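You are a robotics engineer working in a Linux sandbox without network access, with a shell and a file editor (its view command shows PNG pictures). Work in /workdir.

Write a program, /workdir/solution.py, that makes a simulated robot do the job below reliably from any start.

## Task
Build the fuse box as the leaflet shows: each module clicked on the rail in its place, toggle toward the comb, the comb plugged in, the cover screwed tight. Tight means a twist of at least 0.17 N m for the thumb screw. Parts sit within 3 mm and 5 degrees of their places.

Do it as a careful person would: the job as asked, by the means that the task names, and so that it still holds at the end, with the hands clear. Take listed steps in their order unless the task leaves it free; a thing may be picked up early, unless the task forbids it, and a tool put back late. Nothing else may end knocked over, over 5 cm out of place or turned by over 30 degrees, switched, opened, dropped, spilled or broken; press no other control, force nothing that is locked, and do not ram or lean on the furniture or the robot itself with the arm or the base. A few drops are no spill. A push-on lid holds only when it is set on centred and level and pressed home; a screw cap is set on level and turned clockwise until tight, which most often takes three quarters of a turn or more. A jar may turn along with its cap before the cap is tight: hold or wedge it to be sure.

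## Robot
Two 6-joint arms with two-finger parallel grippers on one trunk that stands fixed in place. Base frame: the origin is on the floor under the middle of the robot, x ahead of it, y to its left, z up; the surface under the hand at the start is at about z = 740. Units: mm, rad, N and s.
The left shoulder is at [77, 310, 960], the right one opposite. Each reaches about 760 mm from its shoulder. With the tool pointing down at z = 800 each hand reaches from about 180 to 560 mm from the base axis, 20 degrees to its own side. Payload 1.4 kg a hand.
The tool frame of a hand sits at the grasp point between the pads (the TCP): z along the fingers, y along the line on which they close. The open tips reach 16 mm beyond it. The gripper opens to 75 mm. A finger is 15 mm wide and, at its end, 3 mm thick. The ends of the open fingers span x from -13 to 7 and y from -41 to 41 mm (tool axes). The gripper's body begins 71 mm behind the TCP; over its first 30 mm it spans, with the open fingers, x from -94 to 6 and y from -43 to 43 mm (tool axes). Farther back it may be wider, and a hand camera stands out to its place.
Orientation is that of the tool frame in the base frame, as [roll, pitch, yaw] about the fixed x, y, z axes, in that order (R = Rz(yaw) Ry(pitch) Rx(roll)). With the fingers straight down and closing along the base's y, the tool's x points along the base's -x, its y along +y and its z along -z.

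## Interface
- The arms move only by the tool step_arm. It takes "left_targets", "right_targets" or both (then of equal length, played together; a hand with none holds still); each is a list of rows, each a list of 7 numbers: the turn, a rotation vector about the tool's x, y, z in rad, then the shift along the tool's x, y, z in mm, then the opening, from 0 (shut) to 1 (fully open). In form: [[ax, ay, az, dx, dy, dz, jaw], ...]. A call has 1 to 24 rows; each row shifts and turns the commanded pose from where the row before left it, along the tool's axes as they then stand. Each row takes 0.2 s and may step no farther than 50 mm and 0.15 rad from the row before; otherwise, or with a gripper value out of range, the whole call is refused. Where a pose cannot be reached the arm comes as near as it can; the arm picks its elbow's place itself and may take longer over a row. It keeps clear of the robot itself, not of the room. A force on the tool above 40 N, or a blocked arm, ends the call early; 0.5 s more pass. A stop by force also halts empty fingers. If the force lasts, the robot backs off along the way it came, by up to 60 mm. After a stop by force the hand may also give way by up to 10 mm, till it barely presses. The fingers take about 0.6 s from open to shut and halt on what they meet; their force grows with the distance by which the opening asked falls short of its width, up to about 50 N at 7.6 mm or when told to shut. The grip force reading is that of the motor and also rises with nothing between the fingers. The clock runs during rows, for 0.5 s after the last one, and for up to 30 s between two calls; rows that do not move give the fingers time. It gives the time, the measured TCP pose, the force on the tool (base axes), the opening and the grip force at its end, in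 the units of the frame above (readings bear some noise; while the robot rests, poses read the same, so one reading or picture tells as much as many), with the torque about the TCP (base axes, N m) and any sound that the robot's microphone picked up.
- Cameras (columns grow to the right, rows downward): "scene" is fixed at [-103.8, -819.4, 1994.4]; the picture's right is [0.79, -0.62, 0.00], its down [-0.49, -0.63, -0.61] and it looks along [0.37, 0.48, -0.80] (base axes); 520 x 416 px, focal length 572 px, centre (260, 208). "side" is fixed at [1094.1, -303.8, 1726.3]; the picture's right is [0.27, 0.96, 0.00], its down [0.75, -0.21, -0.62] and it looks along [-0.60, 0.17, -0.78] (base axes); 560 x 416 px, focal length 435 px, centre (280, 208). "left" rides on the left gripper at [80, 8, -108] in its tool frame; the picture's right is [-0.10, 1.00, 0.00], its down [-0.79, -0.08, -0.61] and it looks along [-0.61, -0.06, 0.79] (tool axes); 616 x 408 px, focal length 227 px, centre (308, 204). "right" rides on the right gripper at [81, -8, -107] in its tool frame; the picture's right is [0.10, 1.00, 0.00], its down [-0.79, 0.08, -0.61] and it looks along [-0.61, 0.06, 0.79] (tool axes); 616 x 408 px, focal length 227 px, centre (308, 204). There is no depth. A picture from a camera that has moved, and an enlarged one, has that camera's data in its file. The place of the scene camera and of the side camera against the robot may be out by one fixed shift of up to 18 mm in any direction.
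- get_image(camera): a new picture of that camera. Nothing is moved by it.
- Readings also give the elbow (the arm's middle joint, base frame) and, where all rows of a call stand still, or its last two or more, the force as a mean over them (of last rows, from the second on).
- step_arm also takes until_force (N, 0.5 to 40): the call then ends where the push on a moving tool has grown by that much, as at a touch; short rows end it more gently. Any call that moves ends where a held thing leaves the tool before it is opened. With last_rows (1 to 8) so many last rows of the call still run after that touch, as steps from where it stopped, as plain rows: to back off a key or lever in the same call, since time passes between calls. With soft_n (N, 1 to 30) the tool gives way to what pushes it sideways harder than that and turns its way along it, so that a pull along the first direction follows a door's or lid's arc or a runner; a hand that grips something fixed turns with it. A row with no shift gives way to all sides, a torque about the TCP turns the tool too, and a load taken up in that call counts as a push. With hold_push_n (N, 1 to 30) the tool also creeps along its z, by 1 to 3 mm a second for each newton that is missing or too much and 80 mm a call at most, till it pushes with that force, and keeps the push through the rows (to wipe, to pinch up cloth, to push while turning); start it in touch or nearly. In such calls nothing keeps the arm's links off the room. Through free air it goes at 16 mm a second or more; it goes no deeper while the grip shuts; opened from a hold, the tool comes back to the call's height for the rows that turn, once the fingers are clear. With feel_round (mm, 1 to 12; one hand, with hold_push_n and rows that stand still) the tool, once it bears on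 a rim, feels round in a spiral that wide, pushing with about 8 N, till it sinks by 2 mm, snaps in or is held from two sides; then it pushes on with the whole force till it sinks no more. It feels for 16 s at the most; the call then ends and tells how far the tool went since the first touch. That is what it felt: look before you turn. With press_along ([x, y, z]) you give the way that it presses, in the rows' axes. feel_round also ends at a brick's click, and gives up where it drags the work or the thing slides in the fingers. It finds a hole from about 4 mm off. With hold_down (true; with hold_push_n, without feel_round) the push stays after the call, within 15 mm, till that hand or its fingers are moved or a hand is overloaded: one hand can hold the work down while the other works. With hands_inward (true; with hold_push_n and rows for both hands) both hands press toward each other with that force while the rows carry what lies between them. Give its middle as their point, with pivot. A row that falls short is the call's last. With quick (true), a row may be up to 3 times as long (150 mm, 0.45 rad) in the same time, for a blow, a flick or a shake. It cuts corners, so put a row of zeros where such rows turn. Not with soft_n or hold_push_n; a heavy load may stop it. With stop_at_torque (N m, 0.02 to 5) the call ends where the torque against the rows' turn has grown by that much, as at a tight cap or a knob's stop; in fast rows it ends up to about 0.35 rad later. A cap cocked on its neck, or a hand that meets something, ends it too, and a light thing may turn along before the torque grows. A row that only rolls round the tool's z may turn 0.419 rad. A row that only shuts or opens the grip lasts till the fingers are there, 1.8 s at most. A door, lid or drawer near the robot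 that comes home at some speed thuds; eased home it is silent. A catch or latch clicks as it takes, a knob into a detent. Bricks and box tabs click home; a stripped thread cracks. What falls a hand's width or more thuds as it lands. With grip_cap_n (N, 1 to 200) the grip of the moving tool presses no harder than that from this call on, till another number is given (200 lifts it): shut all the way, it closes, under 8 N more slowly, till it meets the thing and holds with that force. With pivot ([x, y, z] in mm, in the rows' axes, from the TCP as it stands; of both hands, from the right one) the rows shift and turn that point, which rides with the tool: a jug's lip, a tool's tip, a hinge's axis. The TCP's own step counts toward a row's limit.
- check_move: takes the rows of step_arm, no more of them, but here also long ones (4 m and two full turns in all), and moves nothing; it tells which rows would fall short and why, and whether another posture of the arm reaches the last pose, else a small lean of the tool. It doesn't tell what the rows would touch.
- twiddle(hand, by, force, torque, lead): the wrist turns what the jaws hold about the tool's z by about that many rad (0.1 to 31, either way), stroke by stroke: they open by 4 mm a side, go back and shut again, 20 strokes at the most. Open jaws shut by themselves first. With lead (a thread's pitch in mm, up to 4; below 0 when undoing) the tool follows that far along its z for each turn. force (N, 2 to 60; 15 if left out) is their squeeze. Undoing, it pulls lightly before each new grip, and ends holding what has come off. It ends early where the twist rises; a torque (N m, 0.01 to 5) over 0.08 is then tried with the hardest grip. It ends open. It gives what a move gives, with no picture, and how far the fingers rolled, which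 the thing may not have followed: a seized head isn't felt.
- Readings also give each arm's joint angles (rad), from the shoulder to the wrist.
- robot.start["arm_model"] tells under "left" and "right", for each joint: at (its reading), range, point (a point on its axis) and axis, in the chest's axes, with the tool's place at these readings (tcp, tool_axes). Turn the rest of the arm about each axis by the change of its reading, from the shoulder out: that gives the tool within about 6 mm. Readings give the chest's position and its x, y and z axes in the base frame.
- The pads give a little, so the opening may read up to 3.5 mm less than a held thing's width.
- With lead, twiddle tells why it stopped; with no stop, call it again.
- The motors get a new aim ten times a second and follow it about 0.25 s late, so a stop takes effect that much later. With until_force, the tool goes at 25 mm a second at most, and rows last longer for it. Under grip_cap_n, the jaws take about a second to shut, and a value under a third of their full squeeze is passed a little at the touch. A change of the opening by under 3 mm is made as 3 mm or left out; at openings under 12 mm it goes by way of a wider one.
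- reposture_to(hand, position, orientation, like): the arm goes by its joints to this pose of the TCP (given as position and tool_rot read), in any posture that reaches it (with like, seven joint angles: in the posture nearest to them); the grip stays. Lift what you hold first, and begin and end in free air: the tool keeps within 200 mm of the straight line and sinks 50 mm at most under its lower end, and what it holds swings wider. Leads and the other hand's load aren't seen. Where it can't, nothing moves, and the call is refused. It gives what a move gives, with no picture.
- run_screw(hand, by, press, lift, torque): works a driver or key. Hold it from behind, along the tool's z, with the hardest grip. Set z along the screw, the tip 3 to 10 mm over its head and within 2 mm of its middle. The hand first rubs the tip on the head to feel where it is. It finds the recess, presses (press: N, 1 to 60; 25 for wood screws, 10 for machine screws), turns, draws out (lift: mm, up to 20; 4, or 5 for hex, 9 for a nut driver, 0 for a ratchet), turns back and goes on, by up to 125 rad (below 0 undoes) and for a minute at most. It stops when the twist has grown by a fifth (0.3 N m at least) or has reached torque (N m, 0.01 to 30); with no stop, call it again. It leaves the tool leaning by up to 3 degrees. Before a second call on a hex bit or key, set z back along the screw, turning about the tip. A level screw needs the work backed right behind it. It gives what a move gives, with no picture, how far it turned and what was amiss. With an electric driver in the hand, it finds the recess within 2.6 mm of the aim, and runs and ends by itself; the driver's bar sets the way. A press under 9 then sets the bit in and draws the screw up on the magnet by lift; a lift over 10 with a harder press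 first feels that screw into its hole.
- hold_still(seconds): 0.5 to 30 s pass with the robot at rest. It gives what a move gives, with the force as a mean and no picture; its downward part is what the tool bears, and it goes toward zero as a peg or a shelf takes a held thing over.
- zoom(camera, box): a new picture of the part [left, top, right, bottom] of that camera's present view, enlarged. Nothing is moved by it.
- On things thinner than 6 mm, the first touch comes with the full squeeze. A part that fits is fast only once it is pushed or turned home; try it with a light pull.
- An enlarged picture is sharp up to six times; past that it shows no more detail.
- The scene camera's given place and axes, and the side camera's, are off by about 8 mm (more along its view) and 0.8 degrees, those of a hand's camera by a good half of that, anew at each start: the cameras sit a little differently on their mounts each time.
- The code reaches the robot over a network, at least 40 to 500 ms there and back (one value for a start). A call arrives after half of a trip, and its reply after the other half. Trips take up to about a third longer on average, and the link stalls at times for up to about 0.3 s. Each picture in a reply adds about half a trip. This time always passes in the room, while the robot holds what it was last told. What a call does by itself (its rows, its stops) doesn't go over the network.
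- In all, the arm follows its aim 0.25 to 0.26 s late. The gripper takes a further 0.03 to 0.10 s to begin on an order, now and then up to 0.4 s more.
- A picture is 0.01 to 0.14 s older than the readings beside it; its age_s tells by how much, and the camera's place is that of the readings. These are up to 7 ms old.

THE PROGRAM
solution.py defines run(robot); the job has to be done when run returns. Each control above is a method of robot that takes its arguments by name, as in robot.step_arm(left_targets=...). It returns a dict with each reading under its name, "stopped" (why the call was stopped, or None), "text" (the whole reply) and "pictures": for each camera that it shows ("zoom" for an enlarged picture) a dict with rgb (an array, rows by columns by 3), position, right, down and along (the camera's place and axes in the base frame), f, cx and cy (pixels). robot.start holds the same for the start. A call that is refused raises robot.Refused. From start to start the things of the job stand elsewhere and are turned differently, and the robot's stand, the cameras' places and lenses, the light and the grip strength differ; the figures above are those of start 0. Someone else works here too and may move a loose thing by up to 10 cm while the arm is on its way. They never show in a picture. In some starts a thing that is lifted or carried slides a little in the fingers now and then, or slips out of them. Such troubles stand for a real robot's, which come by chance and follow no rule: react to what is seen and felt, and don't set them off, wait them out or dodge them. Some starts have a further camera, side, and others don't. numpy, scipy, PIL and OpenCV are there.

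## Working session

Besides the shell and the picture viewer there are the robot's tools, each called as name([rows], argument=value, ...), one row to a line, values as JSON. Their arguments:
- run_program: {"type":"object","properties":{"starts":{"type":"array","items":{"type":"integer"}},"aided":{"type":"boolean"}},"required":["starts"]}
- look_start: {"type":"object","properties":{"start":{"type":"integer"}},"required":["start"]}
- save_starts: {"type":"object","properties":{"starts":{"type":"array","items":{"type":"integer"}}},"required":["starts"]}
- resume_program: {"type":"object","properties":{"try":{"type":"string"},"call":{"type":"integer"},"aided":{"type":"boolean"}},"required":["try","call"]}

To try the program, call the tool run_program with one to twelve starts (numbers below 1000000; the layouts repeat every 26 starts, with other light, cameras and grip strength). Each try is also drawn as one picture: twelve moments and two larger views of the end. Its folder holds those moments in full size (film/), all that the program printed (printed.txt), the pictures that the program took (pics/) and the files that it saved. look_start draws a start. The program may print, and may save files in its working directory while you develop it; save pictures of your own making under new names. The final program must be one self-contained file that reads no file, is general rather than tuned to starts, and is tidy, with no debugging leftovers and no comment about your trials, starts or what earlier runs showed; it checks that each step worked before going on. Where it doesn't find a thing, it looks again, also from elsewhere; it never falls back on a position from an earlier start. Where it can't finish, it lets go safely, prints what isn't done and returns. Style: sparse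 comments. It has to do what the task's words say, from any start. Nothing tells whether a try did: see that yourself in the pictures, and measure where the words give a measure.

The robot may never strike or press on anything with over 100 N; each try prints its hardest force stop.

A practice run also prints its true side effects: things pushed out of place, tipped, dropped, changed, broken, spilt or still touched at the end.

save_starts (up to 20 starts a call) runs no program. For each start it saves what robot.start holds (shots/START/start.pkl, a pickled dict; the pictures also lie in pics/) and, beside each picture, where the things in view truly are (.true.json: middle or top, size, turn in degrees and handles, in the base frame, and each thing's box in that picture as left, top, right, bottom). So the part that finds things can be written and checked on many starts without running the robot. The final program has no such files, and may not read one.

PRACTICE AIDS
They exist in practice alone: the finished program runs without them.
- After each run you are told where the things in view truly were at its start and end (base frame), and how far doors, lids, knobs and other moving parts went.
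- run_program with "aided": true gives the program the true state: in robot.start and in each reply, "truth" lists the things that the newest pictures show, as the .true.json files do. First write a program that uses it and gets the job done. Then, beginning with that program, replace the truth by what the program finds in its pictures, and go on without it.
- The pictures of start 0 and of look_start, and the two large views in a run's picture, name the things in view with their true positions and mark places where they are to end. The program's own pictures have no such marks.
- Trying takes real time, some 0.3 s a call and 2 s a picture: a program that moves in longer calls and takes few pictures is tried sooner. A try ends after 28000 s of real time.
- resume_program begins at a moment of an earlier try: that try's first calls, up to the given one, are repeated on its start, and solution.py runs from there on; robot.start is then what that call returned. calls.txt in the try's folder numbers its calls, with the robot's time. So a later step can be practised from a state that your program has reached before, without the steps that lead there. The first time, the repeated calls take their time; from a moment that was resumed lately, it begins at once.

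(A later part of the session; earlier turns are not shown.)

```bash
cd /workdir/w/src; wc -l *.py; cat /workdir/solution.py; cat /workdir/w/exp/harness.py; cat /workdir/w/exp/ed.py
```

```text
   195 a_geom.py
   156 b_shape.py
    94 c_models.py
   339 d_fit.py
   251 e_arm.py
   562 f_scene.py
   378 g_plan.py
   430 h_job.py
   425 i_build.py
  2830 total
import sys;sys.path[:0]=['/workdir/w/exp']
from harness import *
def run(robot):
    begin(robot);J=Job(R[0])
    guarded(J,lambda:(J.build(),J.finish()))
import sys,pickle,time,os,json,traceback,builtins,glob,io
os.environ['OMP_NUM_THREADS']='1'
sys.path[:0]=['/workdir/w/src','/workdir/w','/workdir/w/exp']
import importlib
TOP=importlib.import_module(sorted(os.path.basename(f)[:-3] for f in glob.glob('/workdir/w/src/?_*.py'))[-1])
globals().update({k:v for k,v in vars(TOP).items() if not k.startswith('__')})
np.set_printoptions(precision=1,suppress=True,linewidth=190)
SHAPES={k:v for k,v in vars(TOP).items() if isinstance(v,Shape)}
SHAPES.update({'BRK'+k:v for k,v in BREAKERS.items()});SHAPES.update({'BAR'+k:v for k,v in BARS.items()})
class Proxy:
    def __init__(s,r,n=0): s.r,s.n,s.start,s.Refused,s.t,s.truth=r,n,r.start,r.Refused,r.start['t'],r.start.get('truth')
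    def __getattr__(s,k):
        f=getattr(s.r,k)
        def call(**a):
            if time.time()-T0>LIMIT[0]: raise RuntimeError('wall limit')
            s.n+=1;o=f(**a);s.t=o.get('t',s.t);s.last=o
            if o.get('truth'): s.truth=o['truth']
            h=[l for l in o['text'].splitlines() if l.startswith('heard')]
            if h: print(*h)
            if k not in('step_arm','zoom','get_image','reposture_to'): print(k,[l for l in o['text'].splitlines() if not l.startswith(('t:','left','right','chest'))])
            return o
        return call
R=[None];T0=time.time();LIMIT=[4300]
class P(pickle.Pickler):
    def persistent_id(s,o):
        if isinstance(o,Proxy): return 'robot'
        if isinstance(o,Shape):
            for k,v in SHAPES.items():
                if v is o: return k
            for k,v in FINGERS.items():
                if v is o: return k
            if o.solids[0] is BOX.solids[0]: return ['ALL',[(s.corners.tolist(),s.paint,s.flat,s.plain) for s in o.solids[1:]]]
class U(pickle.Unpickler):
    def find_class(s,m,n): return getattr(TOP,n) if m[1:2]=='_' else super().find_class(m,n)
    def persistent_load(s,k): return Shape((BOX.solids[:1] if k[0]=='ALL' else BOX.solids)+[Solid(c,list(PAINTS)[p],f,l) for c,p,f,l in k[1]]) if isinstance(k,list) else R[0] if k=='robot' else SHAPES[k] if isinstance(k,str) else fingers(2*k[0],2*k[1])
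def dump(o,f):
    with open(f,'wb') as h: P(h).dump(o)
def undump(f): return U(open(f,'rb')).load()
def mark(job,name=''):
    for a in job.arms: a.reply=None
    t,job.planner.tables=job.planner.tables,{}
    dump((job,R[0].n),f'state{R[0].n}.pkl');job.planner.tables=t;print('== STATE',name,'t',R[0].t,'cpu',time.process_time(),'wall',time.time()-T0)
_print=builtins.print
LOGF=[None];BRIEF=[]
def _p(*a,**k):
    if LOGF[0] is None: LOGF[0]=open('log.txt','w')
    a=[round(float(x),2) if isinstance(x,(float,np.floating)) else x for x in a]
    _print(f'[{R[0].n}]' if R[0] else '',*a,**k,flush=True,file=LOGF[0])
    if str(a[0]).startswith(('TROUBLE','STOP')): BRIEF.append(f'[{R[0].n}]'+' '.join(map(str,a)).replace('TROUBLE Trying again:','')[:70])
def draw(view,items,name=''):
    k=1.0 if view.size[0]>900 else 1.5
    im=cv2.resize(view.rgb,None,fx=k,fy=k,interpolation=cv2.INTER_CUBIC)
    for shape,T,others in items:
        o=Outline(view,shape,T,others,most=300)
        if not o.count: continue
        o.measure(view,0,3); s=np.max(o.fits*np.exp(-.5*(o.offsets/1.2)**2),1)
        for p,q in zip((o.uv+.5)*k-.5,s): cv2.circle(im,(int(p[0]*16),int(p[1]*16)),14,(0,255,0) if q>.3 else (255,0,255),-1,cv2.LINE_AA,4)
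    cv2.putText(im,name,(5,22),0,.7,(255,255,0),2);return im
LOG={}
def snap(view,items,name=''):
    n=getattr(view,'n',R[0].n);v=copy.copy(view);v.arm=None;v._levels=[];v._blobs={};v.eye=Guess(view.eye.T);v.rgb=cv2.imencode('.png',view.rgb)[1]
    os.makedirs('v',exist_ok=True);dump((v,items,name),f'v/{n:04d}_{name.replace(" ","_")}.pkl')
def wrap_(cls,name,after):
    f=getattr(cls,name)
    def g(s,*a,**k):
        o=f(s,*a,**k);after(s,o,*a);return o
    setattr(cls,name,g)
def hook():
    builtins.snap=snap
    builtins.print=_p
    fs=Arm.send
    def send(s,aims,*a,**k):
        m0,a0,l0=s.motors.copy(),s.aim.copy(),s.lead.copy();o=fs(s,aims,*a,**k)
        with open('moves.pkl','ab') as h: pickle.dump((R[0].n,s.name,sys._getframe(1).f_code.co_name,s.part and s.part.name,m0,a0,np.array(aims),s.motors,s.aim,l0,s.force,o),h)
        return o
    Arm.send=send
    wrap_(Job,'install',lambda s,o,t:mark(s,t.name))
    fb=Job.recover
    def bo(s):
        mark(s,'trouble');fb(s)
    Job.recover=bo
    wrap_(Job,'survey',lambda s,o:(setattr(s,'surveyed',True),mark(s,'survey')))
    wrap_(Arm,'view',lambda s,o,*a:setattr(o,'n',R[0].n))
    wrap_(Scene,'track',lambda s,o,v,t,*a:snap(v,[(t.shape,t.T,s.solids([t],1.))],'track '+t.name))
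    wrap_(Scene,'see_box',lambda s,o,v,*a:snap(v,[(s.assembly,s.box.T if o is None else o,s.loose(2.))],'box'))
    f=Scene.see_held
    def g(s,v):
        o=f(s,v);snap(v,[(v.arm.part.shape,v.eye.T@inv(v.arm.mount)@v.arm.grasp,[])],'held');return o
    Scene.see_held=g
    wrap_(Scene,'accept',lambda s,o,vs,t,*a:len(vs)<4 and [snap(v,[(t.shape,t.T,s.solids([t],1.))] if t.T is not None else [],'find '+t.name) for v in vs])
def begin(robot,state=None):
    R[0]=Proxy(robot);hook()
    if state is None: return None
    job,R[0].n=undump('/workdir/runs/'+state+'.pkl');job.__class__=Job;job.surveyed=True
    class F: start=pickle.load(open('/workdir/shots/0/start.pkl','rb'))
    fresh=Job(F)
    for a,b in zip([job,job.scene,job.planner]+job.arms+job.scene.things,[fresh,fresh.scene,fresh.planner]+fresh.arms+fresh.scene.things):
        for k,v in vars(b).items():
            if k not in vars(a) or k in('rests','mark','weight'): setattr(a,k,v)
    for a,b in zip(job.scene.things,fresh.scene.things):
        if a.goal is not None: a.goal=min((t.goal for t in fresh.scene.parts if t.name==a.name),key=lambda g:gap(g,a.goal)[0])
    job.scene.seat(job.scene.bars[0],job.scene.bars[0].seated)
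    for a in job.arms:
        m=a.kin.forward(a.motors);a.read(robot.start);d=gap(m,a.kin.forward(a.motors));print('resume gap',a.name,d[0],a.width)
        if d[0]>3: a.resync(a.motors)
    return job
def report(S):
    for t in S.things:
        if t.T is not None: print('  ',t.name,t.middle,'up',t.T[2,:3].round(1),'yaw',heading(t.T[:3,0])/DEG)
        else: print('  ',t.name,'MISSING')
def rel(a,goal):
    E=inv(goal@a.grasp)@a.T@a.grasp;return np.r_[E[:3,3],rotvec(E)/DEG]

def guarded(J,f):
    try: f();mark(J,'end')
    except Exception: e=traceback.format_exc();print(e);mark(J,'crash');BRIEF.append(' '.join(l.strip()[-70:] for l in e.splitlines()[-4:] if '^' not in l))
    _print('seated',sum(t.seated for t in J.scene.parts),*BRIEF[-6:],sep='|')
def sub(f,a,b,n=1):
    f='/workdir/w/src/'+f if '/' not in f else f
    s=open(f).read(); assert s.count(a)>=1,(f,a)
    assert n==0 or s.count(a)==1,('many',f,a)
    open(f,'w').write(s.replace(a,b))
def between(f,a,b,new):
    f='/workdir/w/src/'+f if '/' not in f else f
    s=open(f).read(); i=s.index(a); j=s.index(b,i+1) if b else len(s)
    open(f,'w').write(s[:i]+new+s[j:])
```

```bash
cd /workdir/w/src; cat f_scene.py
```

```text
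from e_arm import *

# ---------------------------------------------------------------- what is where

ANY_WAY = ([rot(X * a * DEG) @ rot(Y * b * DEG) for a in range(-90, 91, 30) for b in np.linspace(0, 360, 1 + int(11.9 * math.cos(a * DEG)), False)],
           [rot(X * a * DEG) for a in (25, 50, 70, 115, 150)])
LENGTHWISE = (0, -9, 9, -18, 18, -27, 27, -36, 36)  # the cover's long edges fit anywhere along its length


class Thing:
    """mark: a paint that gives it away, where that lies, and its least and greatest area;
    rests: the ways it can lie, as turns about x and y, likeliest first; spins: its symmetry about z;
    twin: the axis of a half turn after which it looks much the same; goal: its place in the box."""

    def __init__(self, name, shape, mark=None, rests=((0, 0),), spins=1, twin=None, goal=None, weight=0.0):
        self.name, self.shape, self.mark, self.goal, self.weight = name, shape, mark, goal, weight
        self.rests = [rot(X * a * DEG) @ rot(Y * b * DEG) for a, b in rests]
        self.spins = [turn(Z * 2 * math.pi * k / spins) for k in range(spins)]
        self.twin = None if twin is None else turn(twin * math.pi, shape.middle)
        self.T, self.last, self.fast, self.seated, self.shunned = None, None, False, False, []

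    def lose(self, T):
        self.T, self.last = None, apply(T, self.shape.middle)

    def turns(self, rest):
        """Distinct orientations in one way of lying, a few millimetres apart."""
        full = 2 * math.pi / (len(self.spins) if abs(rest[2, 2]) > 0.99 else 1)
        steps = math.ceil(full / max(7 * DEG, min(30 * DEG, 9 / self.shape.radius)))
        return [rot(Z * full * k / steps) @ rest for k in range(steps)]

    @property
    def middle(self):
        return apply(self.T, self.shape.middle)

    def resting(self, R, xy, level=TABLE):
        middle = R @ self.shape.middle
        return pose((xy[0] - middle[0], xy[1] - middle[1], level - (self.shape.corners @ R[2]).min()), R)

    def reversal(self, view, T, others=()):
        """How much darker a view is where the part's black pieces would be if it were turned round."""
        if self.twin is None:
            return 0.0
        uv = view.project(apply(T, self.shape.corners))
        grid = np.stack(np.meshgrid(*np.linspace(uv.min(axis=0), uv.max(axis=0), 48).T), axis=-1).reshape(-1, 2)
        grid = grid[view.inside(grid)]
        if not len(grid):
            return 0.0
        rays, black = view.rays(grid), []
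        for U in (T, T @ self.twin):
            back = inv(U) @ view.eye.T
            depth, paint, _ = self.shape.cast(back[:3, 3], rays @ back[:3, :3].T, faces=True)
            black.append((paint == PAINT["black"]) & ~view.hidden(rays / np.maximum(depth, 1e-4)[:, None], others))
        light = view.sample(grid[:, None])[:, 0].max(axis=1) + 15
        own, turned = light[black[0] & ~black[1]], light[black[1] & ~black[0]]
        if min(len(own), len(turned)) < 4:
            return 0.0
        return math.log(np.median(own) / np.median(turned)) * min(1.0, min(len(own), len(turned)) / 25)

    def is_reversed(self, view, T, others=()):
        evidence = self.reversal(view, T, others)
        if evidence: print("reversal", self.name, evidence)
        return evidence > 0.3

    def flattened(self, T):
        """The pose turned to lie flat, if it nearly does."""
        up = max((R[2] @ S[:3, :3] for R in self.rests for S in self.spins), key=lambda v: v @ T[2, :3])
        if angle_between(up, T[2, :3]) > 11 * DEG:
            return None
        return turn(rotvec(swing(T[:3, :3] @ up, Z)), apply(T, self.shape.middle)) @ T


class Calibration:
    """Kalman filter over the joint offsets and camera tilts of both arms, with the box as the landmark."""

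    SPREAD = np.array([15, 30, 30, 40, 30, 40, 6, 6, 6]) / 1000
    JITTER = np.array([1.5, 1.5, 2.0, 2.0, 2.0, 2.0]) / 1000

    def __init__(self, arms, box):
        self.arms, self.box = arms, box
        self.P = np.diag(np.concatenate([self.SPREAD, self.SPREAD, [0, 0, 0]]) ** 2)
        self.forget_box()

    def forget_box(self):
        self.P[18:], self.P[:, 18:] = 0, 0
        self.P[18:, 18:] = np.diag([80, 80, 0.5]) ** 2

    def slopes(self, view, point):
        """How a point that is fixed to the camera moves with each unknown of its arm."""
        places, axes, T = view.arm.kin.chain(view.joints + view.arm.offset)
        places, axes = np.vstack([places] + [T[:3, 3]] * 3), np.vstack([axes, T[:3, :3].T])
        return np.vstack([np.cross(axes, point - places).T, axes.T])

    def doubt(self, view, point):
        own = 9 * self.arms.index(view.arm)
        J = self.slopes(view, point)[:3]
        return math.sqrt(np.trace(J @ self.P[own:own + 9, own:own + 9] @ J.T))

    def correct(self, view, seen):
        """Takes in where a view shows the box. Returns how surprising that was."""
        arm, box, own = view.arm, self.box, 9 * self.arms.index(view.arm)
        relative, about = inv(view.eye.T) @ seen.T, shift(*seen.about)
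        self.P[own:own + 6, own:own + 6] += np.eye(6) * 0.0005 ** 2
        offset, mount, place, d = arm.offset, arm.mount, box.T, np.zeros(21)
        for k in range(3):
            T = view.eye.T @ relative @ about
            J, H = self.slopes(view, T[:3, 3]), np.zeros((6, 21))
            H[:, own:own + 9], H[[0, 1, 5], [18, 19, 20]] = -J, 1
            noise = seen.covariance + (J[:, :6] * self.JITTER ** 2) @ J[:, :6].T + np.diag([0.4] * 3 + [0.003] * 3) ** 2
            error = pose_error(T, box.T @ about) + H @ d
            S = np.linalg.inv(H @ self.P @ H.T + noise)
            surprise = math.sqrt(error @ S @ error / 6)
            if k == 0 and surprise > 3.5:
                kept = self.P.copy()
                self.forget_box()
                S = np.linalg.inv(H @ self.P @ H.T + noise)
                if error @ S @ error / 6 > 10:
                    self.P = kept
                    return surprise
            gain = self.P @ H.T @ S
            d = gain @ error
            arm.offset, arm.mount = offset + d[own:own + 6], turn(d[own + 6:own + 9]) @ mount
            box.T = shift(d[18], d[19]) @ turn(Z * d[20], apply(place, seen.about)) @ place
            arm.aim_view(view)
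        other, d = self.arms[1 - own // 9], d[9 - own:18 - own]
        other.offset, other.mount = other.offset + d[:6], turn(d[6:]) @ other.mount
        self.P = self.P - gain @ H @ self.P
        self.P = (self.P + self.P.T) / 2
        return surprise


def levelled(T):
    return pose((*T[:2, 3], TABLE), rot(Z * heading(T[:3, 0])))


def edge_on(view, shape, T):
    """Whether a camera is too low over the cover to tell where it is."""
    return shape is COVER and apply(inv(T), view.eye.T[:3, 3])[2] < COVER_TOP + 30


def shifted_guesses(view, shape, T, mm, turns, others):
    """Poses near T, best first, that a coarse search over shifts and turns suggests."""
    middle = apply(T, shape.middle)
    finder = Finder(view, shape, middle, mm)
    found = [finder.slide(turn(Z * deg * DEG, middle) @ T, others) for deg in turns]
    return [T for _, T in sorted(found, key=lambda f: -f[0])]


class Scene:
    def __init__(self, robot):
        self.arms = [Arm(robot, "left"), Arm(robot, "right")]
        self.box = Thing("box", BOX)
        self.boards = [Thing("breaker board", BREAKER_BOARD), Thing("cover board", COVER_BOARD)]
        self.bars = [Thing(c + " bar", BARS[c], (c, (0, 0, 18), 250, 3200), ((0, 0), (90, 0), (180, 0), (0, 90)), 2, X,
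                           shift(e * SOCKET_X, SOCKET_Y, FLOOR)) for c, e in (("blue", -1), ("green", 1))]
        sides, ends = ((0, 90), (0, -90)), ((90, 0), (-90, 0))
        self.module = Thing("earth leakage module", MODULE, ("white", (0, 0, 32), 1200, 11000), sides + ((0, 0),) + ends,
                            twin=Z, goal=shift(-3 * PITCH, RAIL_Y, SEAT), weight=1.5)
        self.breakers = [Thing(c + " breaker", BREAKERS[c], (c, (0, 0, 66), 100, 2200), ((0, 0),) + sides + ends,
                               twin=Z, goal=shift((k - 1.5) * PITCH, RAIL_Y, SEAT), weight=0.8) for k, c in enumerate(RATINGS)]
        self.comb = Thing("comb", COMB, ("black", (0, -10, 17), 350, 3800), ((90, 0), (0, 0), (-133, 0), (35, 0)),
                          goal=shift(PITCH / 2, RAIL_Y + PIN_Y, SEAT + SHOULDER - PIN_HOLE))
        self.cover = Thing("cover", COVER, ("yellow", (-85, 56, COVER_TOP), 70, 600),
                           goal=shift(0, 0, LID - COVER_TOP), weight=2.0)
        self.screws = [Thing("thumb screw", SCREW, ("black", (0, 0, 24), 170, 1000), ((0, 0), (180, 0), (90, 0)), 12,
                             goal=shift(e * POST_X, 0, LID - SHAFT)) for e in (-1, 1)]
        self.parts = self.bars + [self.module] + self.breakers + [self.comb, self.cover] + self.screws
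        self.things = [self.box] + self.boards + self.parts
        self.calibration = Calibration(self.arms, self.box)
        self.assembly = BOX

    def place_of(self, thing):
        for arm in self.arms:
            if arm.part is thing:
                return arm.T @ arm.grasp
        return self.box.T @ thing.goal if thing.seated else thing.T

    def solids(self, without=(), swell=0.0):
        known = [t for t in self.things if t not in without and self.place_of(t) is not None]
        return [(t.shape, self.place_of(t), swell) for t in known] + [(TRUNK, np.eye(4), swell)]

    def seat(self, thing, seated=True):
        """Counts a part as belonging to the box, by which the box is then seen too."""
        thing.seated = seated
        solids = BOX.solids + [s.moved(t.goal) for t in self.parts if t.seated for s in t.shape.solids]
        if self.cover.seated:
            solids = [s for s in solids if (np.abs(s.corners).max(axis=0) > (129, 84, LID - 1)).any()]
        self.assembly = Shape(solids)

    def loose(self, swell, without=()):
        return self.solids([self.box, *without] + [t for t in self.parts if t.seated], swell)

    def fit_box(self, view, T, mm, others):
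        for reach in (mm, 4):
            guess = Guess(T, 20, 5, BOX.middle)
            fit([(view, self.assembly, guess, others)], reach)
            T = guess.T
        score, count = agreement(view, self.assembly, T, others)
        return score * (count > 60), guess

    def see_box(self, view, mm=6.0):
        """Fits the box in a view and updates the calibration. Returns the box's pose as that view shows it."""
        box, others = self.box, self.loose(2.0)
        best, seen = 0.0, None
        for mm in (max(mm, min(60, 2.5 * self.calibration.doubt(view, box.middle))), 45):
            tries = shifted_guesses(view, self.assembly, box.T, mm, (0, -4, 4), others)[:2] + [box.T] if mm > 9 else [box.T]
            best, seen = max([(best, seen)] + [self.fit_box(view, T, min(mm, 12), others) for T in tries], key=lambda f: f[0])
            if best > 0.47:
                break
        if best < 0.35:
            print("box not seen", best)
            return None
        relative = inv(view.eye.T) @ seen.T
        before = pose_error(seen.T, box.T)
        surprise = self.calibration.correct(view, seen)
        print("box", view.arm.name, round(best, 2), "off", before[:3], before[3:] * 1000, "surprise", round(surprise, 1))
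        return view.eye.T @ relative

    def ground(self, points, margin=2.0):
        """The height of the table, a board or the box under each point."""
        floor = np.full(len(points), TABLE)
        inner = (COVER.high[:2], LID) if self.cover.seated else (COVER.high[:2] - 4, FLOOR)
        for thing, half, height in [(t, t.shape.high[:2], BOARD) for t in self.boards] + [(self.box, BOX.high[:2], BASE), (self.box, *inner)]:
            if thing.T is not None:
                floor[np.all(np.abs(apply(inv(thing.T), points)[:, :2]) < half - margin, axis=1)] = TABLE + height
        return floor

    def put_on_ground(self, thing):
        points = apply(thing.T, thing.shape.skin)
        sunk = (self.ground(points) - points[:, 2]).max()
        if abs(sunk) < 6:
            thing.T = shift(z=sunk) @ thing.T

    def sinking(self, thing, T):
        """What counts against the pose of a screw that reaches into the ground: from above, both its ends look alike."""
        if thing.shape is not SCREW:
            return 0.0
        if self.cover.seated and any(gap(self.box.T @ screw.goal @ shift(z=5.5), T)[0] < 5 for screw in self.screws):
            return 0.0
        points = apply(T, SCREW.corners)
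        return 0.04 * max(0.0, (self.ground(points, 8) - points[:, 2]).max() - 5)

    def dropped(self, thing, T, eye):
        """The pose moved along the line of sight until it rests on the table or a board."""
        ray, moved = apply(T, thing.shape.middle) - eye, T
        for _ in range(2):
            points = apply(moved, thing.shape.skin)
            floor = self.ground(points, 6) if thing in self.parts else TABLE
            moved = shift(*ray * (floor - points[:, 2]).max() / min(ray[2], -20)) @ moved
        return moved if abs(moved[2, 3] - T[2, 3]) < 18 else T

    def fit_resting(self, view, thing, T, mm, others):
        """Fits a thing that may lean, and takes it to lie flat unless that fits worse."""
        shape, eye, score = thing.shape, view.eye.T[:3, 3], 0.0
        if thing in self.parts:
            free = Guess(self.dropped(thing, T, eye), (15, 15, 4), (5, 5, 12), shape.middle)
            fit([(view, shape, free, others)], mm)
            score, T, mm = agreement(view, shape, free.T, others)[0] - self.sinking(thing, free.T), free.T, 3
        flat = thing.flattened(T)
        if flat is not None:
            bound = Guess(self.dropped(thing, flat, eye), (15, 15, 2.5), (0.6, 0.6, 12), shape.middle)
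            fit([(view, shape, bound, others)], mm)
            flat_score = agreement(view, shape, bound.T, others)[0] - self.sinking(thing, bound.T)
            if flat_score > score - 0.04:
                return flat_score, bound.T
        return score, T

    def fit_leaning(self, view, thing, T, others):
        """Fits a part closely; where it shows poorly, also tries whether it leans on an edge."""
        found = [self.fit_resting(view, thing, T, 3, others)]
        if found[0][0] < 0.55 and thing in self.parts and np.ptp(self.ground(apply(T, thing.shape.corners))) > 0:
            for axis in T[:3, :3].T[np.abs(T[2, :3]) < 0.7]:
                for deg in (-13, 13):
                    score, leaning = self.fit_resting(view, thing, turn(axis * deg * DEG, apply(T, thing.shape.middle)) @ T, 5, others)
                    found.append((score - 0.04, leaning))
        return max(found, key=lambda f: f[0])

    def track(self, view, thing, mm=6.0):
        """Corrects the pose of a resting thing. Returns how well the view shows it there."""
        others = self.solids([thing], 1.0)
        if edge_on(view, thing.shape, thing.T):
            return 0.5
        tries = [thing.T] + (shifted_guesses(view, thing.shape, thing.T, mm, (0, -10, 10), others)[:2] if mm > 6 else [])
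< truncated lines 283-305 >
...:
                        near.T = levelled(guess.T) if near in self.boards else guess.T
                        if near in self.parts:
                            self.put_on_ground(near)

    def see_held(self, view):
        """Corrects the pose of the part in the fingers."""
        arm = view.arm
        shape, own, others = arm.part.shape, copy.copy(view), [(self.assembly, inv(arm.T) @ self.box.T, 0.0)]
        own.eye = Guess(arm.mount)
        if edge_on(own, shape, arm.grasp):
            return
        before = agreement(own, shape, arm.grasp, others)[0]
        found = [(before + 0.035, arm.grasp)]

        def attempt(T, mm, penalty):
            for reach in (mm, 2):
                guess = Guess(T, (mm, 0.7, mm), (1.5, 1.5 * mm, 1.5), apply(inv(T), (0, 0, 6)))
                fit([(own, shape, guess, others)], reach)
                T = guess.T
            found.append((agreement(own, shape, T, others)[0] - penalty, T))

        for mm, slid in ((3, 0), (8, 0), (6, 7), (6, 13)):
            if not slid or max(f[0] for f in found) < 0.45:
                attempt(shift(*-slid * arm.T[2, :3]) @ arm.grasp, mm, (mm + 2 * slid) / 500)
        score, T = max(found, key=lambda f: f[0])
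        for x in LENGTHWISE[1:] if shape is COVER and score < 0.62 else ():
            attempt(T @ shift(x=x), 5, 0.04)
        score, T = max(found, key=lambda f: f[0])
        print("held", arm.part.name, before, score, pose_error(T, arm.grasp) * [1, 1, 1, 57, 57, 57])
        if score > 0.28:
            arm.grasp = T

    @staticmethod
    def see_offered(view, back, T, mm):
        """Fits a part that one hand holds out to the other, together with each hand's fingers in the other's view.
        Returns the score and the part's pose."""
        taker, giver, shape = view.arm, back.arm, back.arm.part.shape
        M, hand, tips = inv(giver.mount) @ giver.grasp, inv(giver.mount), fingers(taker.width)
        holder = Shape([s.moved(hand) for s in fingers(giver.width).solids])
        offer = Shape([s.moved(M) for s in shape.solids] + holder.solids)

        def sights(eye, part=None):
            back.eye, own, other = eye, [(PALM, eye.T @ hand, 2.0)], [(PALM, taker.T, 2.0)]
            held = [(shape, part.T if part else eye.T @ M, 1.0)]
            if part is None:
                return [(view, offer, eye, own), (back, tips, Guess(taker.T), held + other)]
            return [(view, shape, part, own + [(holder, eye.T, 1.0)]), (back, tips, Guess(taker.T), held + other),
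                    (view, holder, eye, held + own), (back, shape, part, other + [(tips, taker.T, 1.0)])]

        def attempt(reaches, *guesses):
            for reach in reaches:
                fit(sights(*guesses), reach)
            scores = [agreement(v, s, guess.T, others)[0] for v, s, guess, others in sights(*guesses)]
            return scores[0] + 0.5 * sum(scores[1:]), scores, [guess.T for guess in guesses]

        expected, about = T @ inv(M), apply(M, shape.middle)
        starts = [expected] + (shifted_guesses(view, offer, expected, mm, (0,), []) if mm > 6 else [])
        rigid = max((attempt((min(mm, 8), 3), Guess(expected, 5, 2, about, start)) for start in starts), key=lambda f: f[0])[2][0]
        found = [attempt((6, 2), Guess(rigid, 5, 2, about), Guess(rigid @ M, 6, 4, shape.middle, rigid @ shift(*depth * unit(about)) @ M))
                 for depth in (0, -7, 7, -14)]
        _, scores, (back.eye.T, seen) = max(found, key=lambda f: f[0])
        giver.grasp = giver.mount @ inv(back.eye.T) @ seen
        snap(view, [(shape, seen, []), (holder, back.eye.T, [])], "offered")
        snap(back, [(tips, taker.T, []), (shape, seen, [])], "offered")
        print("offered", *scores, pose_error(seen, T) * [1, 1, 1, 57, 57, 57], pose_error(seen, back.eye.T @ M) * [1, 1, 1, 57, 57, 57])
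        return max(scores[0], min(scores[1:])), seen

    def search(self, view, thing, uv, mm, others, rests, level=TABLE + 6):
        """For each way of lying, the best pose of a thing whose mark shows near a pixel, with its score."""
        shape, point, tries = thing.shape, thing.mark[1], []
        finder = Finder(view, shape, view.on_level(uv, level + point[2]), mm)
        for rank, rest in enumerate(rests):
            for R in thing.turns(rest):
                T = thing.resting(R, (0, 0), level)
                mark = apply(T, point)
                score, T = finder.slide(shift(*view.on_level(uv, mark[2]) - mark) @ T, others)
                tries.append((score, rank, T))
        tries.sort(key=lambda t: -t[0])
        found = []
        for rank in [r for r in range(len(rests)) if r < len(thing.rests) or r in list(dict.fromkeys(t[1] for t in tries))[:8]]:
            own = [T for score, r, T in tries if r == rank and score > max(0.04, (0.75 if rank else 0.55) * tries[0][0])]
            fits = [self.fit_resting(view, thing, T, np.clip(shape.radius / 8, 3, 14), others) for T in own[:2 if rank else 4]]
            for _, T in sorted(fits, key=lambda f: -f[0])[:1 if rank else 2]:
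                score, T = self.fit_resting(view, thing, T, 3, others)
                if 0.2 < score < 0.45:
                    score, T = self.fit_leaning(view, thing, T, others)
                found.append((score, 0.04 * min(rank, 2), T))
        return found

    def sightings(self, views, thing, others):
        """Patches that may be a thing's mark and that no known thing accounts for, the best seen first."""
        paint, point, least, most = thing.mark
        known = [(s, T, 3.0) for s, T, _ in others if s not in (BREAKER_BOARD, COVER_BOARD)]
        out = []
        for view in views:
            for uv, area in view.blobs(paint):
                p = view.on_level(uv, TABLE + 6 + point[2])
                scale, ray = view.scale(p), unit(p - view.eye.T[:3, 3])
                if not (120 < p[0] < 800 and abs(p[1]) < 740 and least < area / scale ** 2 < most):
                    continue
                if view.inside(uv) and not view.hidden(1.5 * apply(inv(view.eye.T), [p]), known)[0]:
                    rim = view.project(p + min(thing.shape.radius, 110) * np.array([X, -X, Y, -Y, 0.5 * Z, 0 * Z]))
                    shown = view.inside(rim) & ~view.hidden(view.rays(rim) * 400, [])
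                    out.append((min(scale, 2.4) * ray[2] ** 2 * shown.mean() ** 2, view, uv, p))
        return sorted(out, key=lambda s: -s[0])

    @staticmethod
    def shown_at(view, thing, others, T=None):
        """The pose of a thing as one view shows it."""
        guess = Guess(thing.T if T is None else T, (5, 5, 3), 0.8, thing.shape.middle)
        fit([(view, thing.shape, guess, others)], 7)
        return guess.T

    def support(self, views, thing, T, others):
        """How well all views together bear out a pose."""
        total, weight = 0.0, 0.35
        for view in views:
            outline = Outline(view, thing.shape, T, others)
            if outline.count > 15:
                score, count = agreement(view, thing.shape, self.shown_at(view, thing, others, T), others)
                share = min(1.0, count / 120) * min(1.0, view.scale(T[:3, 3]) / 1.7) * outline.shown
                share *= view.inside(view.project(apply(T, thing.shape.skin))).mean()
                total, weight = total + share * score, weight + share
        return total / weight - self.sinking(thing, T)

    def weigh(self, views, thing, found, others):
        """The pose among those found in one view that all views bear out best, with its score."""
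        top = max((score for score, _, _ in found), default=0)
        return max([(self.support(views, thing, T, others) - penalty, T) for score, penalty, T in found
                    if score > max(0.28, top - 0.1) and clearance([(thing.shape, shift(z=4) @ T)], others) > -5],
                   key=lambda f: f[0], default=(0.0, None))

    def accept(self, views, thing, score, T, others):
        if score > 0.2:
            thing.T = T
            if thing.twin is not None and sum(thing.reversal(view, self.shown_at(view, thing, others), others) for view in views) > 0.1:
                thing.T = thing.T @ thing.twin
        print("detect", thing.name, round(score, 2), T is not None and (apply(T, thing.shape.middle), T[2, :3]))
        return score

    def detect(self, views, thing, rests=None):
        """Finds a part in any of the views. Returns how well they show it."""
        others, best, tried = self.solids([thing], 1.0), (0.0, None), []
        for _, view, uv, p in self.sightings(views, thing, others)[:16]:
            near = [v for v, q in tried if np.linalg.norm(p - q) < 32]
            if view in near or len(near) > 2:
                continue
            tried.append((view, p))
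            found = self.search(view, thing, uv, 16, others, rests or thing.rests)
            best = max(best, self.weigh(views, thing, found, others), key=lambda f: f[0])
            if best[0] > 0.42:
                break
        return self.accept(views, thing, *best, others)

    def rummage(self, views, thing):
        """Finds a part that has fallen and may lie any way round, also in the box or on other things."""
        others = self.solids([thing], 1.0)
        best = (0.0, None) if thing.T is None else (self.support(views, thing, thing.T, others) + 0.02, thing.T)
        around = thing.last + np.array(list(itertools.product((-45, 0, 45), (-45, 0, 45), [0])))
        tops = [apply(T, s.corners)[:, 2].max() for s, T, _ in others if s is not TRUNK and s.distance(apply(inv(T), around * [1, 1, 0] + [0, 0, TABLE + 60]), 30).min() < 25]
        levels = [self.ground(around).max() + 5] + [top - 12 for top in [max(tops, default=0)] if top > self.ground(around).max() + 35]
        tries = [(view, uv, 20, TABLE + 10) for _, view, uv, _ in self.sightings(views, thing, others)[:3]]
        tries += [(view, view.project([*thing.last[:2], level + 15]), 85, level) for view in views[:3] for level in levels]
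        for view, uv, mm, level in tries:
            if best[0] < 0.42 and view.inside(uv):
                found = self.search(view, thing, uv, mm, others, thing.rests + ANY_WAY[thing.shape is SCREW], level)
                best = max(best, self.weigh(views, thing, found, others), key=lambda f: f[0])
        return self.accept(views, thing, *best, others)

    def recheck(self, view, near):
        """Forgets the loose parts near a place that a view should show and does not."""
        for thing in self.parts:
            if thing.T is not None and self.place_of(thing) is thing.T and not thing.fast:
                others = self.solids([thing], 1.0)
                outline = Outline(view, thing.shape, thing.T, others)
                if np.linalg.norm((thing.middle - near)[:2]) < 190 and outline.count > 50 and outline.shown > 0.5:
                    score = agreement(view, thing.shape, self.shown_at(view, thing, others), others)[0]
                    if score < 0.3 and self.track(view, thing, 12) < 0.3:
                        thing.lose(thing.T)

    def sweep(self, views, thing, near, facing, others):
        """The likeliest poses, view by view, of a large thing that stands on the table near a place."""
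        near = np.array([*near[:2], TABLE + BOARD])
        for view in views:
            if view.inside(view.project(near), -100):
                finder = Finder(view, thing.shape, near, 50)
                tries = [finder.slide(thing.resting(rot(Z * (facing + deg * DEG)), near[:2] + (x, y)), others)
                         for x, y, deg in itertools.product((-80, 0, 80), (-80, 0, 80), range(-20, 21, 5))]
                for _, T in sorted(tries, key=lambda f: -f[0])[:4]:
                    yield view, T

    def detect_box(self, views):
        best = 0.35
        for near in itertools.product((620, 400), (0, -200, 200)):
            for view, T in self.sweep(views, self.box, near, -math.pi / 2, []):
                score, guess = self.fit_box(view, T, 14, [])
                if score > best:
                    best, self.box.T = score, levelled(guess.T)
            if self.box.T is not None:
                break
        print("detect box", round(best, 2))

    def detect_board(self, views, board, near):
        others = self.solids([board], 1.0)
        found = [self.fit_resting(view, board, self.fit_resting(view, board, T, 14, others)[1], 5, others)
                 for view, T in self.sweep(views, board, near, heading(self.box.T[:3, 0]), others)]
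        found = [(self.support(views, board, T, others), T) for _, T in sorted(found, key=lambda f: -f[0])[:6]]
        score, T = max(found, key=lambda f: f[0], default=(0, None))
        if score > 0.15:
            board.T = levelled(T)
        print("detect", board.name, round(score, 2))

    def refine(self, views, thing):
        """Fits a known part anew in the view that shows it best."""
        others = self.solids([thing], 1.0)
        self.track(max(views, key=lambda v: Outline(v, thing.shape, thing.T, others, most=2000).count), thing)

    def balance(self, views):
        """Takes the colour cast out of each camera, by the white floor of the box."""
        floor = apply(self.box.T, list(itertools.product(range(-95, 96, 5), (-60, -50, -40, 15, 22), [FLOOR])))
        for arm in self.arms:
            own, colours = [v for v in views if v.arm is arm], [np.zeros((0, 3))]
            for view in own:
                uv = view.project(floor)
                uv = uv[view.inside(uv) & ~view.hidden(apply(inv(view.eye.T), floor), [])].astype(int)
                colours.append(view.rgb[uv[:, 1], uv[:, 0]])
            colours = np.vstack(colours)
            colours = colours[colours.max(axis=1) < 240]
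            if len(colours) > 40:
                white = np.median(colours, axis=0)
                arm.gains = np.array([0.96, 1.005, 1.035]) * white.mean() / white
            for view in own:
                view.balance(arm.gains)

    def calibrate(self, views):
        for view in views:
            view.arm.aim_view(view)
            if view.inside(view.project(self.box.middle), -50):
                self.see_box(view, 15)
        for view in views:
            view.arm.aim_view(view)

    def detect_all(self, views):
        """Looks for everything that is not yet known."""
        tall = [t for t in [self.cover] + self.breakers if t.T is None]
        for thing in tall:
            self.detect(views, thing, thing.rests[:1])
        for board, on_it in zip(self.boards, (self.breakers, [self.cover])):
            middles = [t.middle for t in on_it if t.T is not None]
            if board.T is None and middles:
                self.detect_board(views, board, np.mean(middles, axis=0) + 50 * (Y if len(on_it) == 1 else X))
        for thing in tall:
            if thing.T is not None:
                self.refine(views, thing)
        for thing in self.parts:
            if thing.T is None:
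                self.detect(views, thing, thing.rests[:2] if thing in self.bars else None)
```

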